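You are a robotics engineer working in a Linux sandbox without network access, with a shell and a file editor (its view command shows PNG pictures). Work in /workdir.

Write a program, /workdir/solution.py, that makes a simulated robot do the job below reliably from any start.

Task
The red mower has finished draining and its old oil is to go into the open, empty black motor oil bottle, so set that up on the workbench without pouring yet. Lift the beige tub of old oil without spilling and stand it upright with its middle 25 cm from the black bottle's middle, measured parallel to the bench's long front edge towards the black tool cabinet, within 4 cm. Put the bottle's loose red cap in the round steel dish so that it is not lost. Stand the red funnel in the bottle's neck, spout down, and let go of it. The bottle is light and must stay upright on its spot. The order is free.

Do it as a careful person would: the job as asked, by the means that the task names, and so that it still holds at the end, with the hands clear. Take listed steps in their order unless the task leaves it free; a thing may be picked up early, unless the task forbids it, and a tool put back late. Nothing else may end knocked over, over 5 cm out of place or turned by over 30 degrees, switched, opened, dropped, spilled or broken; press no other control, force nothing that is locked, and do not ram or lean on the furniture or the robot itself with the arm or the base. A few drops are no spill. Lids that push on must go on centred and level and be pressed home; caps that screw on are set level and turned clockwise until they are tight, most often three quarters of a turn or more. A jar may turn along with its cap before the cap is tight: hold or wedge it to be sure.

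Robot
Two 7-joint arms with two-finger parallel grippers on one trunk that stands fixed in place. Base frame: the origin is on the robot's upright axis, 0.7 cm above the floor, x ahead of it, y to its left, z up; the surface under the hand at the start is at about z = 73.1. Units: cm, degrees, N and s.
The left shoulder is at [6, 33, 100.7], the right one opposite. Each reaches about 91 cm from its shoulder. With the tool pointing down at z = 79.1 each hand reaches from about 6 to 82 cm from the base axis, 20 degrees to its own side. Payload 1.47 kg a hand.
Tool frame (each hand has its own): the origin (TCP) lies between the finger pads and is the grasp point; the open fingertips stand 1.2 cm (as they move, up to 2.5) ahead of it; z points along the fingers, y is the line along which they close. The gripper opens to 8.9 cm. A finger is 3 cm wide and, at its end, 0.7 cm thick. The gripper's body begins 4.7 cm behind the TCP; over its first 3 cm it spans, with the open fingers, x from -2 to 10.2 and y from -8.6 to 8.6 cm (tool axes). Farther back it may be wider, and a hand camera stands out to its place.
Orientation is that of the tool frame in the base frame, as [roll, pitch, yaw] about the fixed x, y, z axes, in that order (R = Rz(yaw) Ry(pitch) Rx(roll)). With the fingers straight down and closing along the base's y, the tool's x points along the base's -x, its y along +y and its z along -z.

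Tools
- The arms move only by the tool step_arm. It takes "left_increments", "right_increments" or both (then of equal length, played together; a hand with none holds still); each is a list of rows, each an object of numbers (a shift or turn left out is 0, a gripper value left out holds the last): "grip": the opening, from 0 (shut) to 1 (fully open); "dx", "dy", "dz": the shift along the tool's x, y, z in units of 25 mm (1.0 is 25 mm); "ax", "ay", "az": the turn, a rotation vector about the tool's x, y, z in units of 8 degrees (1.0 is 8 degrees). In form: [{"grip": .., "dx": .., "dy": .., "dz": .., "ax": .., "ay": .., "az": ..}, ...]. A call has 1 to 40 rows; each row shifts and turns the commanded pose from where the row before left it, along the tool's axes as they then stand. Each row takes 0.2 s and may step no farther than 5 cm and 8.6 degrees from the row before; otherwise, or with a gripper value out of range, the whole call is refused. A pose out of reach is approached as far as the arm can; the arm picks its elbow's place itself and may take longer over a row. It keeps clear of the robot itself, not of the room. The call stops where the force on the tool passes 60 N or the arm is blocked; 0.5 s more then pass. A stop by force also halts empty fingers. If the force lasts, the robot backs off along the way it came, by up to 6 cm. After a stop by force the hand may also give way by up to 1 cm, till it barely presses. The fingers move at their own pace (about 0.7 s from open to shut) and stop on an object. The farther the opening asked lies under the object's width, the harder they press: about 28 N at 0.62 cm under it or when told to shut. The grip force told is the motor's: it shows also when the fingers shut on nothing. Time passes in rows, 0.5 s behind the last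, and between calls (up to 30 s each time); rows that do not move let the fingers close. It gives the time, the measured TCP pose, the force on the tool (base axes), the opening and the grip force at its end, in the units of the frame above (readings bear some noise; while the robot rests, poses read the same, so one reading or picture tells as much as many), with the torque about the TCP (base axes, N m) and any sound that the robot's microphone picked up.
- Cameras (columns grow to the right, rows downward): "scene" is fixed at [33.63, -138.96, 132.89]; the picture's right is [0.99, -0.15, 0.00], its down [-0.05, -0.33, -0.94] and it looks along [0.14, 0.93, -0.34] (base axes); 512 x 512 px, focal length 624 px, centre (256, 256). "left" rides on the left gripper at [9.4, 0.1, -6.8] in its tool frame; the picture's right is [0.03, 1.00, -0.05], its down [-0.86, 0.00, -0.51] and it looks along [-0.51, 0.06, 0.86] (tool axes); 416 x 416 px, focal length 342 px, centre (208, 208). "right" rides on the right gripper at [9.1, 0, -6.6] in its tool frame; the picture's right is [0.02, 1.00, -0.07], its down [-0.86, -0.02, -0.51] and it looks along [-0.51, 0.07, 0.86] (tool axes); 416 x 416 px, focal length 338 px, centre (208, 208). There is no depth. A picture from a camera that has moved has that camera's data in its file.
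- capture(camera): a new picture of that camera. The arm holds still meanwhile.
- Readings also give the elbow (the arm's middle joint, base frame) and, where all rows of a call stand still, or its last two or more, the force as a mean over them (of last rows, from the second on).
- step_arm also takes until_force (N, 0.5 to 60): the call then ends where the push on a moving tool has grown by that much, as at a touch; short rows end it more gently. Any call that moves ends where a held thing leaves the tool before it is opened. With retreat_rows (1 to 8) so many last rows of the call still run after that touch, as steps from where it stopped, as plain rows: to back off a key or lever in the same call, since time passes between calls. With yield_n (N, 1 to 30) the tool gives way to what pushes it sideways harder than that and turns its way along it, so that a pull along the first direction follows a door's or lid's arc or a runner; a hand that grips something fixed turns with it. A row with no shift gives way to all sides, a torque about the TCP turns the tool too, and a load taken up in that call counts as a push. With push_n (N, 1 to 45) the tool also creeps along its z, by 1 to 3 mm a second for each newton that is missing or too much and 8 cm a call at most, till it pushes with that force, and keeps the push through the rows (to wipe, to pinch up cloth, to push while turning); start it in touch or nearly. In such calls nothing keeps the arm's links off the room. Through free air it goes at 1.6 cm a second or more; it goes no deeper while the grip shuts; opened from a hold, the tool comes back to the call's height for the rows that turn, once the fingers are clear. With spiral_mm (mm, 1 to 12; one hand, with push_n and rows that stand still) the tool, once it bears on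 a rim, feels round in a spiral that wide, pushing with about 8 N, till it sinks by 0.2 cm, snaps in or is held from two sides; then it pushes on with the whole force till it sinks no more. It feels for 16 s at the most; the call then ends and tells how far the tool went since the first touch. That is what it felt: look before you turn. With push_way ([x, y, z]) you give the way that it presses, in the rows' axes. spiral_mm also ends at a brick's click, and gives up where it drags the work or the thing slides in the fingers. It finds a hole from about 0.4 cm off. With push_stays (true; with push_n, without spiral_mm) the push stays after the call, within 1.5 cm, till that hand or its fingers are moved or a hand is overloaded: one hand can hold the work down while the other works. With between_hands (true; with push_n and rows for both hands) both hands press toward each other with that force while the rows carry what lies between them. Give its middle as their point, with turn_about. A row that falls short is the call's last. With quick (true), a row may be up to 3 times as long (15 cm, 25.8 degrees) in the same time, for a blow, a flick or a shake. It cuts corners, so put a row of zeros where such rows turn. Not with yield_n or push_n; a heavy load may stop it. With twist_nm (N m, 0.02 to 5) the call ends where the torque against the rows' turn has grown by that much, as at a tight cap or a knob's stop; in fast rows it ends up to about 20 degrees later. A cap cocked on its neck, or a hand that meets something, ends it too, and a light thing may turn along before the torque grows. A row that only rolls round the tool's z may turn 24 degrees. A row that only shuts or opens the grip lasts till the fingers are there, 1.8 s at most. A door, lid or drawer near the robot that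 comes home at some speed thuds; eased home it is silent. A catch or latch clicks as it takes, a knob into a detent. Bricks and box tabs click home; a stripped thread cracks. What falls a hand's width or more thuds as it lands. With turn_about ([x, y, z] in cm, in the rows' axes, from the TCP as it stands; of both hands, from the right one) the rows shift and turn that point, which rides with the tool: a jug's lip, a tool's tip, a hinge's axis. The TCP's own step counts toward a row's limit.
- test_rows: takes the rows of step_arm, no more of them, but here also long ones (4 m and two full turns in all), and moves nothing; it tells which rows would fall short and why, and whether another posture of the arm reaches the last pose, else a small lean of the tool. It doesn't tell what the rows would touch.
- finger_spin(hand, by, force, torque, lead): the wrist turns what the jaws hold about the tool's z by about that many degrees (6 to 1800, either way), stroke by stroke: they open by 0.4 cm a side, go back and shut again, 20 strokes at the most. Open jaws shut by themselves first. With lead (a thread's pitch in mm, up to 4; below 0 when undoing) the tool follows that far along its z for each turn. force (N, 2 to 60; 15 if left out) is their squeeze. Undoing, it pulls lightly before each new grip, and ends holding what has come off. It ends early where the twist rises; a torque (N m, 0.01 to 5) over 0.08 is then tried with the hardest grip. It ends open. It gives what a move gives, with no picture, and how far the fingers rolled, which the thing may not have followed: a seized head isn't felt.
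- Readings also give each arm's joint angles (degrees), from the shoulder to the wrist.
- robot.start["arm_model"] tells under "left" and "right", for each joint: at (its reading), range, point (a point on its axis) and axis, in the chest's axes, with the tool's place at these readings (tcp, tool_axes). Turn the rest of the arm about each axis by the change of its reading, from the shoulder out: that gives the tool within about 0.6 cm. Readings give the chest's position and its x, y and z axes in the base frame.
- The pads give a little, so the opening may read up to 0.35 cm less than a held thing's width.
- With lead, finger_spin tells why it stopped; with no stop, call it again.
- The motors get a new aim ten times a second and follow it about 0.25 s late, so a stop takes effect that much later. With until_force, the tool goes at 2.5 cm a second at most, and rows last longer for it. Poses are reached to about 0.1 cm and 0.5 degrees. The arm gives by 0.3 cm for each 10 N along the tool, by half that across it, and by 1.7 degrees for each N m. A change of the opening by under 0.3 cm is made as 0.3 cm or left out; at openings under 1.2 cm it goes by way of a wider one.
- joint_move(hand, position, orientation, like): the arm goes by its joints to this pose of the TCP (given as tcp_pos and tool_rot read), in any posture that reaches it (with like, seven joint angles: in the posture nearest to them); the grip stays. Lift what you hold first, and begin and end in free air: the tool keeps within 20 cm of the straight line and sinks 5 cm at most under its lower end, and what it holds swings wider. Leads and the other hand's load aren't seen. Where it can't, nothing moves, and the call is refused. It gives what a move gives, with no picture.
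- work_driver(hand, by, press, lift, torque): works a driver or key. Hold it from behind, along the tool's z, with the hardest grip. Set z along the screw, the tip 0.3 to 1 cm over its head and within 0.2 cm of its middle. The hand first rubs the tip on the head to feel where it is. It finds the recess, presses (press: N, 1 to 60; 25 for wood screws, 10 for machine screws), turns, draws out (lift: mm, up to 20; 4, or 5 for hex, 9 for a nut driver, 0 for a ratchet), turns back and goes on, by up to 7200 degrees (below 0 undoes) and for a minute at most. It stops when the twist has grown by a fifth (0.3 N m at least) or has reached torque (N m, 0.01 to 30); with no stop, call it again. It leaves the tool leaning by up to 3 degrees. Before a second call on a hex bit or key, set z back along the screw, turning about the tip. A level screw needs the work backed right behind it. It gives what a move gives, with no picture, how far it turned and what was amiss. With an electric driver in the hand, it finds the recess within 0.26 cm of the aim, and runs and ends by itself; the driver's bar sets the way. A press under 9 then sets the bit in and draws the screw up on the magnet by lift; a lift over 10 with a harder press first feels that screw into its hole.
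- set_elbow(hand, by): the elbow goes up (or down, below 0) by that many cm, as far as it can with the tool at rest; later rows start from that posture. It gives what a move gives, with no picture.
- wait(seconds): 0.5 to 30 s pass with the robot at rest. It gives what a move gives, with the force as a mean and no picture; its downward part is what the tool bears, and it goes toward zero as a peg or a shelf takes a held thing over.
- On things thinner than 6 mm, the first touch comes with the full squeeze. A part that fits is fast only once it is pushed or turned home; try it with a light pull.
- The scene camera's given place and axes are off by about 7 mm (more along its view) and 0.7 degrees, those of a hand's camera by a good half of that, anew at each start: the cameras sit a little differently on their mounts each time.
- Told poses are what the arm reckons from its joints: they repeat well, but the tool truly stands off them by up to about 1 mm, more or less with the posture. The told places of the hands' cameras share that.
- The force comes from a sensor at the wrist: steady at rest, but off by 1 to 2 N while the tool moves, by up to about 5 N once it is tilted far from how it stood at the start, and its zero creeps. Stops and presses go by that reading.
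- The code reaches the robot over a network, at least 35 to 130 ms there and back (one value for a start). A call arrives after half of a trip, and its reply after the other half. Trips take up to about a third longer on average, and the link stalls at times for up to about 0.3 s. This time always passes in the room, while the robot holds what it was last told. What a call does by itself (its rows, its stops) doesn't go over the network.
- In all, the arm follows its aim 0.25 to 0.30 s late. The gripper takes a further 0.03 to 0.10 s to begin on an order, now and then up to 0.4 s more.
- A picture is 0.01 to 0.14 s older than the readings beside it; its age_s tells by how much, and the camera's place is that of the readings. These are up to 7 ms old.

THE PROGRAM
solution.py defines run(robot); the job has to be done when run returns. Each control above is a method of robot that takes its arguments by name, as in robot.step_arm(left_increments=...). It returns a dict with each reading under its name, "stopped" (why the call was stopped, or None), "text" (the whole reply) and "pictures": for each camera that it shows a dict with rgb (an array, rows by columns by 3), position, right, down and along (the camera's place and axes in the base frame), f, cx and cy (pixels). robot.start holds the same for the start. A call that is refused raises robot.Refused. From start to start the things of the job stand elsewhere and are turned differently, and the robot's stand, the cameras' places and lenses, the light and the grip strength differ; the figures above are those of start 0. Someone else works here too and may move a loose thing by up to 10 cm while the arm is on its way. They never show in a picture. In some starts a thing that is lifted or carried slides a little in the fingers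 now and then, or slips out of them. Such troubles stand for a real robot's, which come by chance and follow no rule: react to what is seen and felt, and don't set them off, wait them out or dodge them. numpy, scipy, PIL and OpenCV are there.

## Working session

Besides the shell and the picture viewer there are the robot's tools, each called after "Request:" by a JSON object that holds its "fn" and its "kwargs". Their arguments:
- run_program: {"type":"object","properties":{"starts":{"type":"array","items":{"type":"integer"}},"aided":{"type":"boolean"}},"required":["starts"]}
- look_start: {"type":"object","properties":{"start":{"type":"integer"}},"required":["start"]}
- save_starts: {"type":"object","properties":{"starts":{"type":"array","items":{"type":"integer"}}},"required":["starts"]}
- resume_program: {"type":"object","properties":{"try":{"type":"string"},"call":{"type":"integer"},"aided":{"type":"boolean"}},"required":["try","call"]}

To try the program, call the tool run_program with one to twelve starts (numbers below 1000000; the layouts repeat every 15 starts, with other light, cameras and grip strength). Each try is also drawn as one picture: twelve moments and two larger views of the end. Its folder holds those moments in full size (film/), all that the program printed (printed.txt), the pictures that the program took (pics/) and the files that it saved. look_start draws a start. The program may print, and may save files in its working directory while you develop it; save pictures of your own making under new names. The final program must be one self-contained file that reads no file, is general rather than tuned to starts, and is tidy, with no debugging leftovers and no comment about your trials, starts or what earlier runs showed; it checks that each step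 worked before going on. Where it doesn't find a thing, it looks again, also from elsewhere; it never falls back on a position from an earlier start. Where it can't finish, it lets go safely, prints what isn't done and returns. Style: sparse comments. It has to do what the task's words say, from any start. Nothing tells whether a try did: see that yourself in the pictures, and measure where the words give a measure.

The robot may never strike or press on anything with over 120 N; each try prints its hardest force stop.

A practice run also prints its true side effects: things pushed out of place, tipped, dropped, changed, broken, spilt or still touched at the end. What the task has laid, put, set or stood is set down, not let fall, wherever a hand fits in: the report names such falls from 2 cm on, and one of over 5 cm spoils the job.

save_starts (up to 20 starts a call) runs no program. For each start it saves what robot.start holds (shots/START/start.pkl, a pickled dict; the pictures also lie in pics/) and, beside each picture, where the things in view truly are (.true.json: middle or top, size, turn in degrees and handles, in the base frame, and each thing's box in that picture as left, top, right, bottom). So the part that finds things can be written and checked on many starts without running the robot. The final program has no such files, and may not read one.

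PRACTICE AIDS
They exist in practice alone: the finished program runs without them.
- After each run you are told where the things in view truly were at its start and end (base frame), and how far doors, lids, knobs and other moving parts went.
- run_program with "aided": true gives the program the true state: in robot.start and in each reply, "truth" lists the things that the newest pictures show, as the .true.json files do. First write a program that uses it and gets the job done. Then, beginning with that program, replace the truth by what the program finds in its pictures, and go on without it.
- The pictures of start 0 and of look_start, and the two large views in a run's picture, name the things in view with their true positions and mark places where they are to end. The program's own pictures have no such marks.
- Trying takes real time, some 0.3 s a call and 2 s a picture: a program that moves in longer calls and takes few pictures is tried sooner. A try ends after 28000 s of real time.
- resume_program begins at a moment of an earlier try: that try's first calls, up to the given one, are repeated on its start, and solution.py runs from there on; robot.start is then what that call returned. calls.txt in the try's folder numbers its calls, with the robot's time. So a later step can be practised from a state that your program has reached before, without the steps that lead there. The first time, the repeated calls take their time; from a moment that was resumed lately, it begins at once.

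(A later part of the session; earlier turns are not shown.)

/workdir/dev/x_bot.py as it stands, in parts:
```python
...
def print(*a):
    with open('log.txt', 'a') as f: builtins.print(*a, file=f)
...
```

Request:
{"fn": "run_program", "kwargs": {"starts": [300,301,302,303,304,305,306,307,308,309,310,311]}}

```text
start 300: the program ran to its end; ended at 247 s after 145 calls; force stops 0; side effects: none; picture: runs/039_start300/film.png
truly, at the start (base frame, cm): funnel middle [39.3, -40.2, 79.2], turned -25.0 degrees; motor oil bottle middle [47.8, -8.6, 84.0], turned -96.0 degrees; jack stand middle [90.0, 3.4, 85.0], turned -116.0 degrees; lid middle [33.5, 2.7, 74.2], turned -97.0 degrees; steel parts dish middle [37.7, 17.9, 75.2], turned 158.0 degrees; plastic tub middle [71.4, -25.9, 77.5], turned -112.0 degrees; workbench top top [55.2, -38.5, 73.1], turned -96.0 degrees
truly, at the end (base frame, cm): funnel middle [48.6, -8.1, 95.2], turned 33.0 degrees; motor oil bottle middle [47.8, -8.6, 84.0], turned -96.0 degrees; jack stand middle [90.0, 3.4, 85.0], turned -116.0 degrees; lid middle [38.2, 18.0, 75.6], turned -97.0 degrees; steel parts dish middle [37.7, 17.9, 75.2], turned 158.0 degrees; plastic tub middle [45.0, -33.9, 77.5], turned -112.0 degrees; workbench top top [55.2, -38.5, 73.1], turned -96.0 degrees; kitchen roll middle [25.9, -59.3, 84.3], turned 135.0 degrees
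truly, parts that move: red mower rear right wheel turns from 0 (shut) to 360 (open) degrees: -0 at the start, -0 to -0 on the way, -0 at the end; red mower front right wheel turns from 0 (shut) to 360 (open) degrees: -0 at the start, -0 to -0 on the way, -0 at the end; jack stand release lever turns from 0 (shut) to 48 (open) degrees: -0 at the start, -0 to -0 on the way, -0 at the end; jack stand post slides from 0 (shut) to 128 (open) mm: 25.3 at the start, 25.3 to 25.3 on the way, 25.3 at the end; red mower crankshaft hub turns from 0 (shut) to 360 (open) degrees: 0 at the start, 0 to 0 on the way, 0 at the end

start 301: the program ran to its end; ended at 350 s after 203 calls; force stops 0; side effects: none; picture: runs/039_start301/film.png
truly, at the start (base frame, cm): funnel middle [34.0, -33.4, 80.8], turned 150.0 degrees; motor oil bottle middle [44.3, -1.1, 85.6], turned -93.0 degrees; jack stand middle [88.5, 12.2, 86.6], turned -113.0 degrees; lid middle [31.8, 6.0, 75.8], turned -98.0 degrees; steel parts dish middle [32.4, 32.3, 76.7], turned 113.0 degrees; plastic tub middle [71.0, -20.1, 78.9], turned -109.0 degrees; workbench top top [55.8, -31.8, 74.7], turned -93.0 degrees
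truly, at the end (base frame, cm): funnel middle [45.4, -1.4, 96.8], turned -5.0 degrees; motor oil bottle middle [44.4, -1.3, 85.6], turned -94.0 degrees; jack stand middle [88.5, 12.2, 86.6], turned -113.0 degrees; lid middle [32.7, 32.6, 77.1], turned -98.0 degrees; steel parts dish middle [32.4, 32.3, 76.7], turned 113.0 degrees; plastic tub middle [42.9, -26.3, 78.9], turned -110.0 degrees; workbench top top [55.8, -31.8, 74.7], turned -93.0 degrees; paint can middle [29.6, -57.8, 82.4], turned -132.0 degrees
truly, parts that move: red mower rear right wheel turns from 0 (shut) to 360 (open) degrees: -0 at the start, -0 to -0 on the way, -0 at the end; red mower front right wheel turns from 0 (shut) to 360 (open) degrees: -0 at the start, -0 to -0 on the way, -0 at the end; jack stand release lever turns from 0 (shut) to 48 (open) degrees: -0 at the start, -0 to -0 on the way, -0 at the end; jack stand post slides from 0 (shut) to 129 (open) mm: 25.4 at the start, 25.4 to 25.4 on the way, 25.4 at the end

start 302: the program ran to its end; ended at 324 s after 185 calls; force stops 0; side effects: none; picture: runs/039_start302/film.png
truly, at the start (base frame, cm): funnel middle [28.9, -18.9, 84.4], turned 90.0 degrees; motor oil bottle middle [65.8, 1.9, 89.5], turned -92.0 degrees; jack stand middle [91.4, 16.9, 90.6], turned -112.0 degrees; lid middle [31.4, 10.0, 79.1], turned -90.0 degrees; steel parts dish middle [39.6, 33.4, 80.2], turned -166.0 degrees; plastic tub middle [73.2, -16.2, 82.7], turned -104.0 degrees; workbench top top [57.7, -29.8, 78.0], turned -92.0 degrees
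truly, at the end (base frame, cm): funnel middle [66.3, 2.7, 101.3], turned 62.0 degrees; motor oil bottle middle [65.8, 1.9, 89.5], turned -92.0 degrees; jack stand middle [91.4, 16.9, 90.6], turned -112.0 degrees; lid middle [39.7, 33.3, 80.6], turned -90.0 degrees; steel parts dish middle [39.6, 33.4, 80.2], turned -166.0 degrees; plastic tub middle [64.7, -23.3, 82.7], turned -101.0 degrees; workbench top top [57.7, -29.8, 78.0], turned -92.0 degrees; paint can middle [62.1, 35.0, 86.4], turned -68.0 degrees
truly, parts that move: red mower rear right wheel turns from 0 (shut) to 360 (open) degrees: -0 at the start, -0 to -0 on the way, -0 at the end; jack stand post slides from 0 (shut) to 136 (open) mm: 26.7 at the start, 26.7 to 26.7 on the way, 26.7 at the end; jack stand release lever turns from 0 (shut) to 48 (open) degrees: -0 at the start, -0 to -0 on the way, -0 at the end; red mower front right wheel turns from 0 (shut) to 360 (open) degrees: -0 at the start, -0 to -0 on the way, -0 at the end; red mower crankshaft hub turns from 0 (shut) to 360 (open) degrees: -0 at the start, -0 to -0 on the way, -0 at the end

start 303: the program ran to its end; ended at 265 s after 149 calls; force stops 0; side effects: none; picture: runs/039_start303/film.png
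truly, at the start (base frame, cm): funnel middle [45.2, -22.8, 84.7], turned -176.0 degrees; motor oil bottle middle [71.2, -3.6, 89.7], turned -94.0 degrees; jack stand middle [90.6, 12.4, 90.8], turned -114.0 degrees; lid middle [30.6, 8.8, 79.5], turned -96.0 degrees; steel parts dish middle [37.3, 20.8, 80.5], turned 104.0 degrees; plastic tub middle [71.8, -19.9, 82.9], turned -106.0 degrees; workbench top top [56.0, -33.0, 78.3], turned -94.0 degrees; lid middle [56.3, -9.3, 93.9], turned -6.0 degrees; chain lube can middle [56.3, -9.3, 86.6], turned -6.0 degrees; red mower rear right wheel middle [90.6, 19.1, 121.8], turned to -0.0 degrees (shut 0.0, open 360.0); paint can middle [60.5, 28.3, 86.6], turned -36.0 degrees; jack stand post middle [90.5, 12.5, 101.5], slid to 2.65 (shut 0.0, open 13.4); jack stand release lever middle [88.2, 16.0, 96.1], turned to -0.0 degrees (shut 0.0, open 48.0)
truly, at the end (base frame, cm): funnel middle [71.8, -4.3, 101.5], turned -43.0 degrees; motor oil bottle middle [71.2, -3.6, 89.7], turned -92.0 degrees; jack stand middle [90.6, 12.4, 90.8], turned -114.0 degrees; lid middle [38.0, 20.6, 80.9], turned -99.0 degrees; steel parts dish middle [37.3, 20.8, 80.5], turned 104.0 degrees; plastic tub middle [69.4, -28.6, 82.9], turned -106.0 degrees; workbench top top [56.0, -33.0, 78.3], turned -94.0 degrees
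truly, parts that move: red mower rear right wheel turns from 0 (shut) to 360 (open) degrees: -0 at the start, -0 to -0 on the way, -0 at the end; jack stand post slides from 0 (shut) to 134 (open) mm: 26.5 at the start, 26.5 to 26.5 on the way, 26.5 at the end; jack stand release lever turns from 0 (shut) to 48 (open) degrees: -0 at the start, -0 to -0 on the way, -0 at the end; red mower front right wheel turns from 0 (shut) to 360 (open) degrees: -0 at the start, -0 to -0 on the way, -0 at the end; red mower oil drain boss slides from 0 (shut) to 0 (open) mm: 0 at the start, 0 to 0 on the way, 0 at the end; red mower crankshaft hub turns from 0 (shut) to 360 (open) degrees: -0 at the start, -0 to -0 on the way, -0 at the end

start 304: the program ran to its end; ended at 234 s after 144 calls; force stops 0; side effects: none; picture: runs/039_start304/film.png
truly, at the start (base frame, cm): funnel middle [34.4, -17.5, 79.8], turned -167.0 degrees; motor oil bottle middle [42.6, -2.0, 84.6], turned -89.0 degrees; jack stand middle [85.5, 15.6, 85.6], turned -109.0 degrees; lid middle [28.8, 7.4, 74.7], turned -86.0 degrees; steel parts dish middle [51.9, 30.8, 75.7], turned -135.0 degrees; plastic tub middle [71.2, -16.5, 77.9], turned -107.0 degrees; workbench top top [55.7, -30.3, 73.7], turned -89.0 degrees; lid middle [62.2, -0.4, 90.5], turned 9.0 degrees
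truly, at the end (base frame, cm): funnel middle [42.6, -3.0, 95.8], turned -89.0 degrees; motor oil bottle middle [42.6, -2.0, 84.6], turned -89.0 degrees; jack stand middle [85.5, 15.6, 85.6], turned -109.0 degrees; lid middle [51.9, 30.7, 76.1], turned -86.0 degrees; steel parts dish middle [51.9, 30.8, 75.7], turned -135.0 degrees; plastic tub middle [42.5, -26.9, 77.9], turned -107.0 degrees; workbench top top [55.7, -30.3, 73.7], turned -89.0 degrees; paint can middle [35.1, -48.6, 81.4], turned -138.0 degrees
truly, parts that move: red mower rear right wheel turns from 0 (shut) to 360 (open) degrees: -0 at the start, -0 to -0 on the way, -0 at the end; jack stand post slides from 0 (shut) to 129 (open) mm: 25.4 at the start, 25.4 to 25.4 on the way, 25.4 at the end; jack stand release lever turns from 0 (shut) to 48 (open) degrees: -0 at the start, -0 to -0 on the way, -0 at the end; red mower front right wheel turns from 0 (shut) to 360 (open) degrees: -0 at the start, -0 to -0 on the way, -0 at the end

start 305: the program ran to its end; ended at 231 s after 145 calls; force stops 0; side effects: none; picture: runs/039_start305/film.png
truly, at the start (base frame, cm): funnel middle [52.2, -11.2, 81.1], turned 135.0 degrees; motor oil bottle middle [45.7, 6.0, 85.9], turned -87.0 degrees; jack stand middle [85.3, 23.5, 87.0], turned -107.0 degrees; lid middle [30.1, 12.1, 76.1], turned -85.0 degrees; steel parts dish middle [41.1, 44.7, 77.1], turned -165.0 degrees; plastic tub middle [70.8, -10.6, 79.4], turned -101.0 degrees; workbench top top [57.6, -23.8, 75.0], turned -87.0 degrees
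truly, at the end (base frame, cm): funnel middle [45.8, 5.0, 97.2], turned -86.0 degrees; motor oil bottle middle [45.7, 6.0, 85.9], turned -87.0 degrees; jack stand middle [85.3, 23.5, 87.0], turned -107.0 degrees; plastic tub middle [46.9, -19.4, 79.4], turned -102.0 degrees; workbench top top [57.6, -23.8, 75.0], turned -87.0 degrees
truly, parts that move: red mower rear right wheel turns from 0 (shut) to 360 (open) degrees: -0 at the start, -0 to -0 on the way, -0 at the end; jack stand post slides from 0 (shut) to 129 (open) mm: 25.4 at the start, 25.4 to 25.4 on the way, 25.4 at the end; jack stand release lever turns from 0 (shut) to 48 (open) degrees: -0 at the start, -0 to -0 on the way, -0 at the end; red mower front right wheel turns from 0 (shut) to 360 (open) degrees: -0 at the start, -0 to -0 on the way, -0 at the end

start 306: the program ran to its end; ended at 244 s after 143 calls; force stops 0; side effects: none; picture: runs/039_start306/film.png
truly, at the start (base frame, cm): funnel middle [48.8, -27.8, 84.1], turned 84.0 degrees; motor oil bottle middle [56.2, 8.7, 89.1], turned -84.0 degrees; jack stand middle [86.4, 27.9, 90.2], turned -104.0 degrees; lid middle [28.5, 13.9, 78.8], turned -87.0 degrees; steel parts dish middle [29.6, 34.3, 79.8], turned -47.0 degrees; plastic tub middle [72.3, -7.8, 82.1], turned -93.0 degrees; workbench top top [59.9, -23.0, 77.7], turned -84.0 degrees
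truly, at the end (base frame, cm): funnel middle [57.1, 9.3, 100.9], turned 35.0 degrees; motor oil bottle middle [56.3, 8.7, 89.1], turned -84.0 degrees; jack stand middle [86.4, 27.9, 90.2], turned -104.0 degrees; lid middle [30.4, 34.3, 80.2], turned -91.0 degrees; steel parts dish middle [29.6, 34.3, 79.8], turned -47.0 degrees; plastic tub middle [58.9, -16.2, 82.1], turned -94.0 degrees; workbench top top [59.9, -23.0, 77.7], turned -84.0 degrees; kitchen roll middle [52.1, 39.8, 89.4], turned 5.0 degrees; red mower rear right wheel middle [85.2, 34.6, 121.4], turned to -0.0 degrees (shut 0.0, open 360.0)
truly, parts that move: red mower rear right wheel turns from 0 (shut) to 360 (open) degrees: -0 at the start, -0 to -0 on the way, -0 at the end; jack stand post slides from 0 (shut) to 135 (open) mm: 26.6 at the start, 26.6 to 26.6 on the way, 26.6 at the end; jack stand release lever turns from 0 (shut) to 48 (open) degrees: -0 at the start, -0 to -0 on the way, -0 at the end; red mower front right wheel turns from 0 (shut) to 360 (open) degrees: -0 at the start, -0 to -0 on the way, -0 at the end; red mower crankshaft hub turns from 0 (shut) to 360 (open) degrees: -0 at the start, -0 to -0 on the way, -0 at the end

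start 307: the program ran to its end; ended at 248 s after 145 calls; force stops 0; side effects: none; picture: runs/039_start307/film.png
truly, at the start (base frame, cm): funnel middle [29.7, -17.1, 79.4], turned 158.0 degrees; motor oil bottle middle [61.9, 2.0, 84.2], turned -94.0 degrees; jack stand middle [89.9, 16.4, 85.3], turned -114.0 degrees; lid middle [32.5, 11.6, 74.4], turned -99.0 degrees; steel parts dish middle [48.2, 36.2, 75.4], turned -134.0 degrees; plastic tub middle [71.8, -14.5, 77.6], turned -106.0 degrees; workbench top top [56.7, -27.0, 73.3], turned -94.0 degrees
truly, at the end (base frame, cm): funnel middle [62.2, 1.1, 95.4], turned -65.0 degrees; motor oil bottle middle [61.9, 2.0, 84.2], turned -94.0 degrees; jack stand middle [89.9, 16.4, 85.3], turned -114.0 degrees; lid middle [48.4, 36.0, 75.8], turned -99.0 degrees; steel parts dish middle [48.2, 36.2, 75.4], turned -134.0 degrees; plastic tub middle [59.8, -23.2, 77.6], turned -106.0 degrees; workbench top top [56.7, -27.0, 73.3], turned -94.0 degrees
truly, parts that move: red mower rear right wheel turns from 0 (shut) to 360 (open) degrees: -0 at the start, -0 to -0 on the way, -0 at the end; red mower front right wheel turns from 0 (shut) to 360 (open) degrees: -0 at the start, -0 to -0 on the way, -0 at the end; jack stand post slides from 0 (shut) to 129 (open) mm: 25.3 at the start, 25.3 to 25.3 on the way, 25.3 at the end; jack stand release lever turns from 0 (shut) to 48 (open) degrees: -0 at the start, -0 to -0 on the way, -0 at the end; red mower crankshaft hub turns from 0 (shut) to 360 (open) degrees: -0 at the start, -0 to -0 on the way, -0 at the end

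start 308: the program ran to its end; ended at 293 s after 169 calls; force stops 0; side effects: none; picture: runs/039_start308/film.png
truly, at the start (base frame, cm): funnel middle [39.1, -26.6, 80.6], turned 157.0 degrees; motor oil bottle middle [49.0, 1.3, 85.4], turned -88.0 degrees; jack stand middle [86.7, 17.9, 86.4], turned -108.0 degrees; lid middle [31.1, 7.6, 75.6], turned -94.0 degrees; steel parts dish middle [32.3, 37.6, 76.5], turned -161.0 degrees; plastic tub middle [71.0, -15.9, 78.8], turned -97.0 degrees; workbench top top [57.6, -28.5, 74.5], turned -88.0 degrees
truly, at the end (base frame, cm): funnel middle [48.2, 2.1, 96.6], turned 149.0 degrees; motor oil bottle middle [49.0, 1.6, 85.4], turned -90.0 degrees; jack stand middle [86.7, 17.9, 86.4], turned -108.0 degrees; lid middle [32.7, 37.1, 76.9], turned -89.0 degrees; steel parts dish middle [32.3, 37.6, 76.5], turned -161.0 degrees; plastic tub middle [49.8, -23.5, 78.8], turned -97.0 degrees; workbench top top [57.6, -28.5, 74.5], turned -88.0 degrees
truly, parts that move: red mower rear right wheel turns from 0 (shut) to 360 (open) degrees: -0 at the start, -0 to -0 on the way, -0 at the end; jack stand post slides from 0 (shut) to 129 (open) mm: 25.4 at the start, 25.4 to 25.4 on the way, 25.4 at the end; jack stand release lever turns from 0 (shut) to 48 (open) degrees: -0 at the start, -0 to -0 on the way, -0 at the end; red mower front right wheel turns from 0 (shut) to 360 (open) degrees: -0 at the start, -0 to -0 on the way, -0 at the end; red mower oil drain boss slides from 0 (shut) to 0 (open) mm: 0 at the start, 0 to 0 on the way, 0 at the end; red mower crankshaft hub turns from 0 (shut) to 360 (open) degrees: -0 at the start, -0 to -0 on the way, -0 at the end

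start 309: the program ran to its end; ended at 249 s after 145 calls; force stops 0; side effects: none; picture: runs/039_start309/film.png
truly, at the start (base frame, cm): funnel middle [27.2, -34.8, 80.4], turned -79.0 degrees; motor oil bottle middle [54.2, 9.2, 85.2], turned -89.0 degrees; jack stand middle [83.7, 24.4, 86.2], turned -109.0 degrees; lid middle [28.3, 14.0, 75.3], turned -87.0 degrees; steel parts dish middle [36.9, 2.9, 76.3], turned 25.0 degrees; plastic tub middle [69.3, -8.5, 78.8], turned -104.0 degrees; workbench top top [54.6, -21.9, 74.3], turned -89.0 degrees; lid middle [40.8, -49.5, 91.1], turned 131.0 degrees
truly, at the end (base frame, cm): funnel middle [54.4, 8.2, 96.4], turned -80.0 degrees; motor oil bottle middle [54.2, 9.2, 85.2], turned -88.0 degrees; jack stand middle [83.7, 24.4, 86.2], turned -109.0 degrees; lid middle [37.4, 2.8, 76.7], turned -90.0 degrees; steel parts dish middle [36.9, 2.9, 76.3], turned 25.0 degrees; plastic tub middle [54.8, -16.0, 78.8], turned -102.0 degrees; workbench top top [54.6, -21.9, 74.3], turned -89.0 degrees; lid middle [40.8, -49.5, 91.1], turned 131.0 degrees; lid middle [49.7, 32.4, 89.2], turned -96.0 degrees; spray can middle [40.8, -49.5, 83.0], turned 131.0 degrees; red mower rear right wheel middle [83.1, 30.8, 115.9], turned to 0.0 degrees (shut 0.0, open 360.0)
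truly, parts that move: red mower rear right wheel turns from 0 (shut) to 360 (open) degrees: 0 at the start, 0 to 0 on the way, 0 at the end; red mower front right wheel turns from 0 (shut) to 360 (open) degrees: 0 at the start, 0 to 0 on the way, 0 at the end; jack stand post slides from 0 (shut) to 129 (open) mm: 25.4 at the start, 25.4 to 25.4 on the way, 25.4 at the end; jack stand release lever turns from 0 (shut) to 48 (open) degrees: -0 at the start, -0 to -0 on the way, -0 at the end

start 310: the program ran to its end; ended at 256 s after 147 calls; force stops 0; side effects: none; picture: runs/039_start310/film.png
truly, at the start (base frame, cm): funnel middle [61.1, -26.7, 81.9], turned -55.0 degrees; motor oil bottle middle [53.2, -1.3, 86.8], turned -84.0 degrees; jack stand middle [96.2, 18.7, 87.9], turned -104.0 degrees; lid middle [40.2, 4.7, 76.7], turned -84.0 degrees; steel parts dish middle [63.9, 26.6, 77.7], turned 129.0 degrees; plastic tub middle [83.9, -16.7, 80.2], turned -101.0 degrees; workbench top top [70.1, -30.9, 75.6], turned -84.0 degrees
truly, at the end (base frame, cm): funnel middle [54.1, -1.8, 98.3], turned -30.0 degrees; motor oil bottle middle [53.3, -1.3, 86.8], turned -84.0 degrees; jack stand middle [96.2, 18.7, 87.9], turned -104.0 degrees; lid middle [63.9, 26.9, 78.1], turned -85.0 degrees; steel parts dish middle [63.9, 26.6, 77.7], turned 129.0 degrees; plastic tub middle [55.6, -26.6, 80.2], turned -103.0 degrees; workbench top top [70.1, -30.9, 75.6], turned -84.0 degrees; lid middle [56.5, -53.4, 90.9], turned -63.0 degrees
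truly, parts that move: red mower rear right wheel turns from 0 (shut) to 360 (open) degrees: -0 at the start, -0 to -0 on the way, -0 at the end; jack stand release lever turns from 0 (shut) to 48 (open) degrees: -0 at the start, -0 to -0 on the way, -0 at the end; jack stand post slides from 0 (shut) to 132 (open) mm: 26 at the start, 26 to 26 on the way, 26 at the end; red mower trailing shield turns from 0 (shut) to 80 (open) degrees: -0 at the start, -0 to -0 on the way, -0 at the end; red mower front right wheel turns from 0 (shut) to 360 (open) degrees: -0 at the start, -0 to -0 on the way, -0 at the end

start 311: the program ran to its end; ended at 274 s after 167 calls; force stops 0; side effects: none; picture: runs/039_start311/film.png
truly, at the start (base frame, cm): funnel middle [37.4, -8.7, 81.5], turned 92.0 degrees; motor oil bottle middle [55.4, 1.8, 86.4], turned -89.0 degrees; jack stand middle [86.0, 20.2, 87.5], turned -109.0 degrees; lid middle [28.5, 10.1, 76.3], turned -90.0 degrees; steel parts dish middle [45.3, 35.2, 77.3], turned -171.0 degrees; plastic tub middle [71.4, -13.2, 79.8], turned -95.0 degrees; workbench top top [56.2, -27.3, 75.2], turned -89.0 degrees
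truly, at the end (base frame, cm): funnel middle [56.2, 1.3, 97.9], turned -29.0 degrees; motor oil bottle middle [55.4, 1.8, 86.4], turned -89.0 degrees; jack stand middle [86.0, 20.2, 87.5], turned -109.0 degrees; lid middle [45.8, 35.0, 77.7], turned -98.0 degrees; steel parts dish middle [45.3, 35.2, 77.3], turned -171.0 degrees; plastic tub middle [55.6, -23.5, 79.8], turned -96.0 degrees; workbench top top [56.2, -27.3, 75.2], turned -89.0 degrees; paint can middle [42.1, -44.4, 83.1], turned 170.0 degrees
truly, parts that move: red mower rear right wheel turns from 0 (shut) to 360 (open) degrees: -0 at the start, -0 to -0 on the way, -0 at the end; jack stand post slides from 0 (shut) to 132 (open) mm: 26 at the start, 26 to 26 on the way, 26 at the end; jack stand release lever turns from 0 (shut) to 48 (open) degrees: -0 at the start, -0 to -0 on the way, -0 at the end; red mower front right wheel turns from 0 (shut) to 360 (open) degrees: -0 at the start, -0 to -0 on the way, -0 at the end; red mower trailing shield turns from 0 (shut) to 80 (open) degrees: -0 at the start, -0 to -0 on the way, -0 at the end; red mower crankshaft hub turns from 0 (shut) to 360 (open) degrees: 0 at the start, 0 to 0 on the way, 0 at the end
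```

```bash
cd /workdir; cat runs/039_*/printed.txt; cmp solution.py solution_v2.py; ls runs/039_start305/pics | grep png | tail -8; python3 - <<'E'
import numpy as np, cv2, glob, os
R={300:(47.8,-8.6,45.0,-33.9,-96),301:(44.4,-1.3,42.9,-26.3,-93),302:(65.8,1.9,64.7,-23.3,-92),303:(71.2,-3.6,69.4,-28.6,-94),304:(42.6,-2,42.5,-26.9,-89),305:(45.7,6,46.9,-19.4,-87),306:(56.3,8.7,58.9,-16.2,-84),307:(61.9,2,59.8,-23.2,-94),308:(49,1.6,49.8,-23.5,-88),309:(54.2,9.2,54.8,-16,-89),310:(53.3,-1.3,55.6,-26.6,-84),311:(55.4,1.8,55.6,-23.5,-89)}
print({k:round(float(np.hypot(x+25*np.cos(np.radians(a))-u,y+25*np.sin(np.radians(a))-v)),2) for k,(x,y,u,v,a) in R.items()})
def sheet(files,n,cols,out):
    ims=[]
    for f in files:
        im=cv2.resize(((cv2.imread(f)/255.)**0.7*255).astype(np.uint8),(n,n),interpolation=cv2.INTER_AREA)
        cv2.putText(im,f.split('start')[1][:3]+' '+os.path.basename(f)[:-4],(2,11),0,0.36,(0,255,255)); ims.append(im)
    ims+=[0*ims[0]]*(-len(ims)%cols)
    cv2.imwrite(out,np.vstack([np.hstack(ims[i:i+cols]) for i in range(0,len(ims),cols)]))
P=lambda s:[f for f in sorted(glob.glob(f'runs/039_start{s}/pics/*.png')) if not os.path.basename(f).startswith('000')]
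sheet(P(305)[-6:],300,4,'my/e305.png')
for s in (301,302,308,311):
    print(s,len(P(s))); sheet(P(s)[14:-6],140,10,f'my/e{s}.png')
E
```

```text
154_right.png
156_right.png
160_left.png
162_left.png
164_left.png
166_left.png
170_right.png
172_right.png
{300: 0.48, 301: 0.19, 302: 0.31, 303: 0.08, 304: 0.54, 305: 0.45, 306: 0.04, 307: 0.44, 308: 0.14, 309: 0.26, 310: 0.54, 311: 0.38}
301 67
302 62
308 57
311 59
```

View /workdir/my/e305.png

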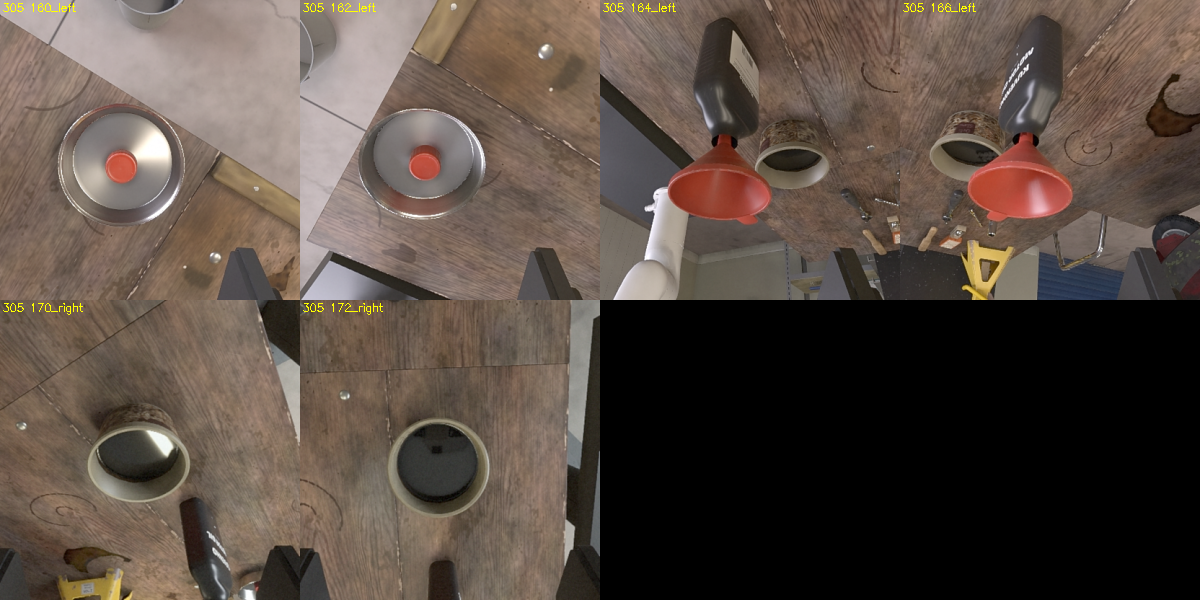

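View /workdir/my/e301.png

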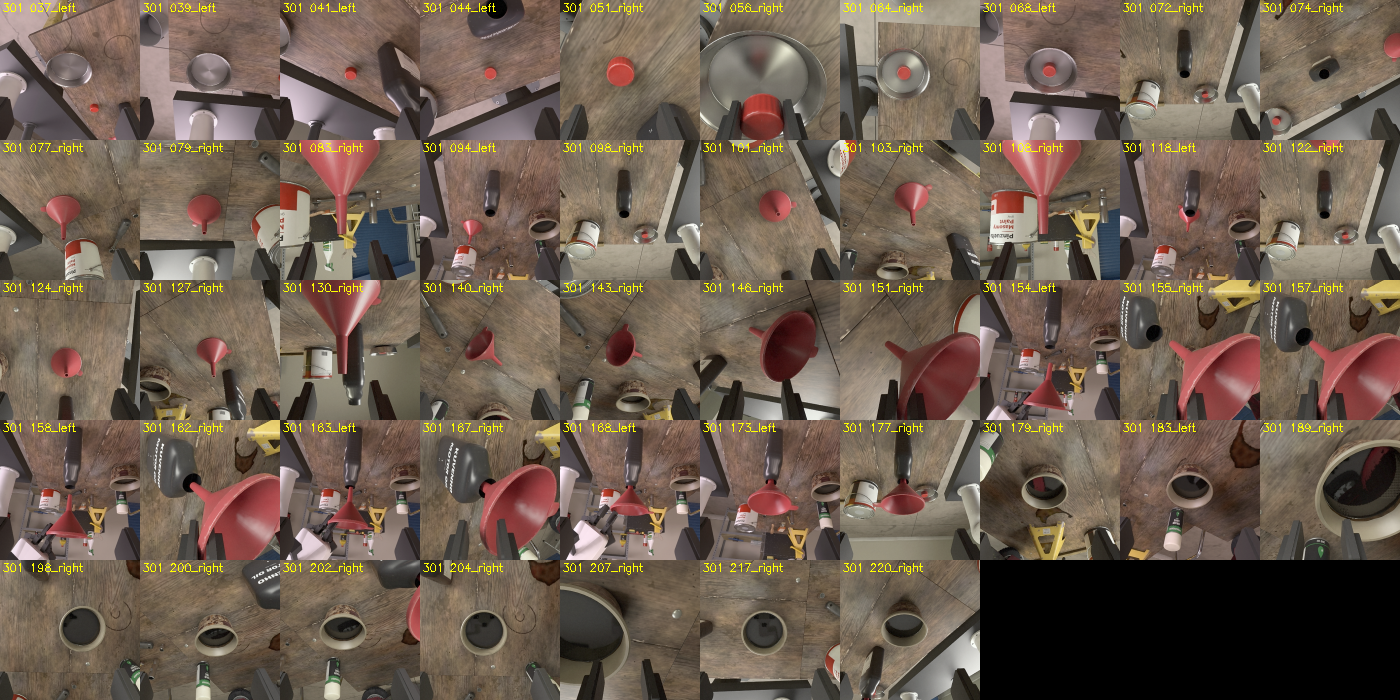

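View /workdir/my/e302.png

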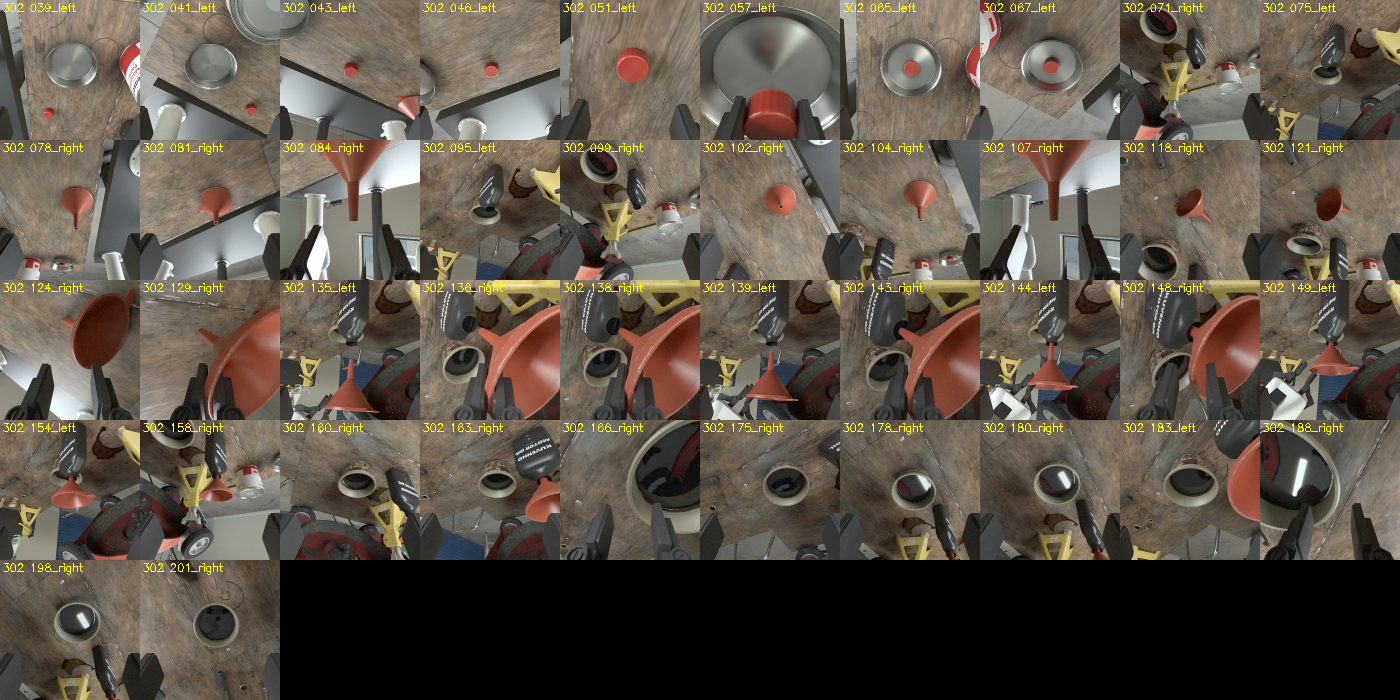

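View /workdir/my/e308.png

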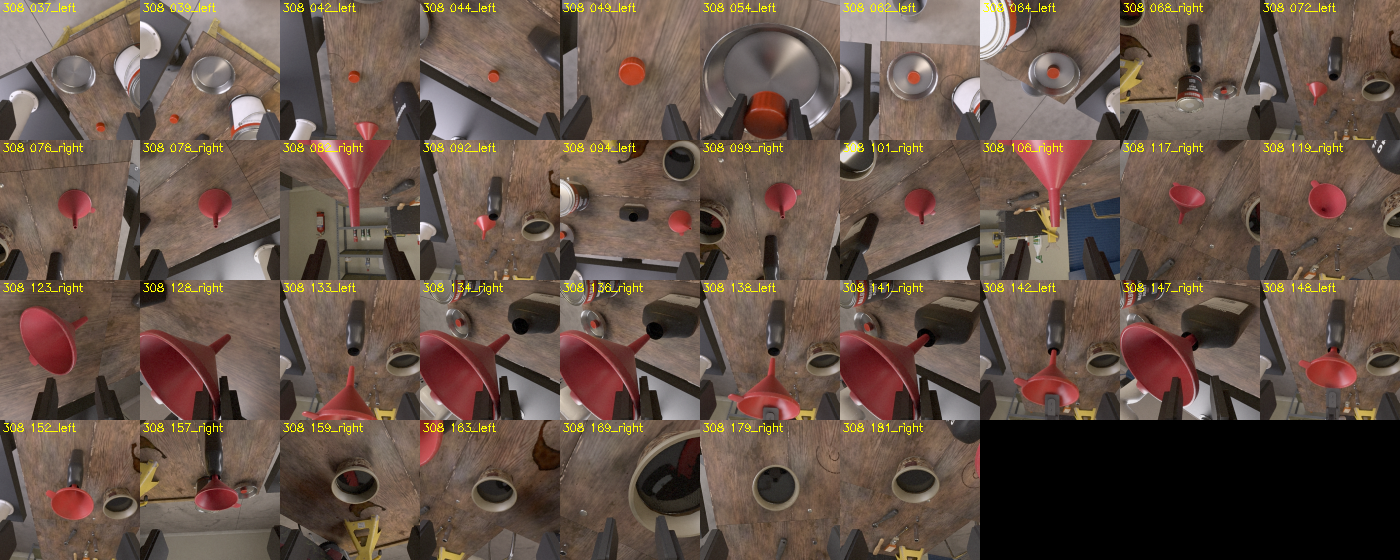

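View /workdir/my/e311.png

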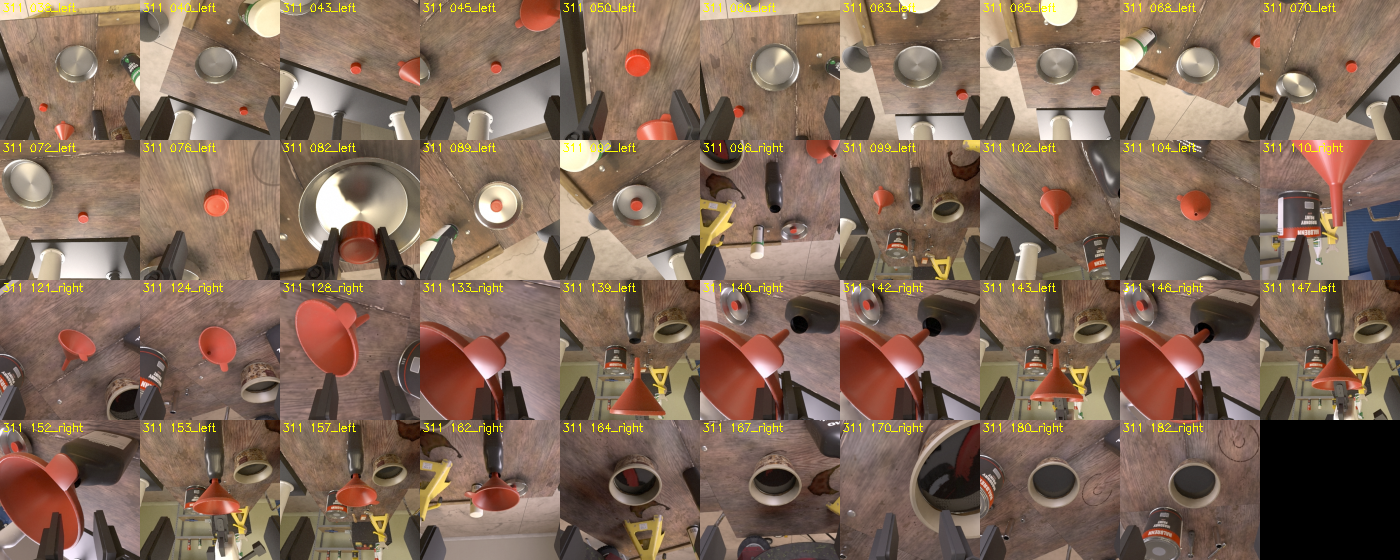

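```bash
cd /workdir; python3 - <<'E'
import glob,os
for s,pics in {301:(83,108,130,189,207),302:(84,107,166,188),308:(82,106),311:(50,76)}.items():
    L=[l.split() for l in open(f'runs/039_start{s}/calls.txt') if l[0].isdigit()]
    caps=[i for i,l in enumerate(L) if l[3]=='capture']
    P=[int(os.path.basename(f)[:3]) for f in sorted(glob.glob(f'runs/039_start{s}/pics/*.png')) if not os.path.basename(f).startswith('000')]
    assert len(P)==len(caps),(len(P),len(caps))
    for p in pics:
        i=caps[P.index(p)]
        print(s,p,' '.join('%s:%s %.1f'%(L[k][0],L[k][3][:4],float(L[k][1])-float(L[k-1][1])) for k in range(i+1,i+8)))
E
ls runs/039_start301
```

```text
301 83 68:step 3.8 69:step 1.2 70:step 1.7 71:step 1.0 72:step 2.3 73:join 5.1 74:step 2.2
301 108 88:step 4.1 89:step 1.2 90:step 3.4 91:step 1.2 92:step 1.3 93:join 5.6 94:step 3.0
301 130 107:step 3.8 108:step 1.1 109:step 5.2 110:step 2.7 111:step 1.1 112:step 1.8 113:step 2.6
301 189 159:step 3.9 160:step 1.2 161:step 4.8 162:step 1.1 163:step 1.4 164:step 2.1 165:step 1.1
301 207 176:step 3.8 177:step 1.2 178:step 4.3 179:step 3.2 180:step 1.2 181:step 1.7 182:step 2.3
302 84 68:step 4.1 69:step 1.2 70:step 2.0 71:step 1.3 72:step 1.6 73:step 4.0 74:step 2.6
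302 107 87:step 4.1 88:step 1.2 89:step 5.2 90:step 3.0 91:step 1.3 92:step 1.8 93:step 2.8
302 166 138:step 3.9 139:step 1.6 140:step 3.3 141:step 1.2 142:step 1.5 143:step 2.9 144:step 2.0
302 188 157:step 3.9 158:step 1.2 159:step 2.8 160:step 3.5 161:step 1.2 162:step 1.8 163:step 2.4
308 82 68:step 3.8 69:step 1.2 70:step 3.8 71:step 1.0 72:step 1.4 73:join 6.0 74:step 2.0
308 106 88:step 3.8 89:step 1.2 90:step 5.1 91:step 3.0 92:step 1.2 93:step 1.8 94:step 2.5
311 50 42:step 3.8 43:step 1.7 44:step 2.5 45:step 1.2 46:step 1.4 47:step 2.4 48:step 1.2
311 76 63:step 3.8 64:step 1.7 65:step 3.6 66:capt 0.1 67:step 4.1 68:step 1.0 69:step 2.2
calls.txt
film
film.png
pics
printed.txt
solution.py
```

```bash
cd /workdir; cmp solution.py solution_v2.py && cmp solution.py runs/039_start301/solution.py && echo same; python3 -c "print([(s,s%15) for s in (312,313,314,48213,90871,271829,604452,777775)])"
```

```text
same
[(312, 12), (313, 13), (314, 14), (48213, 3), (90871, 1), (271829, 14), (604452, 12), (777775, 10)]
```

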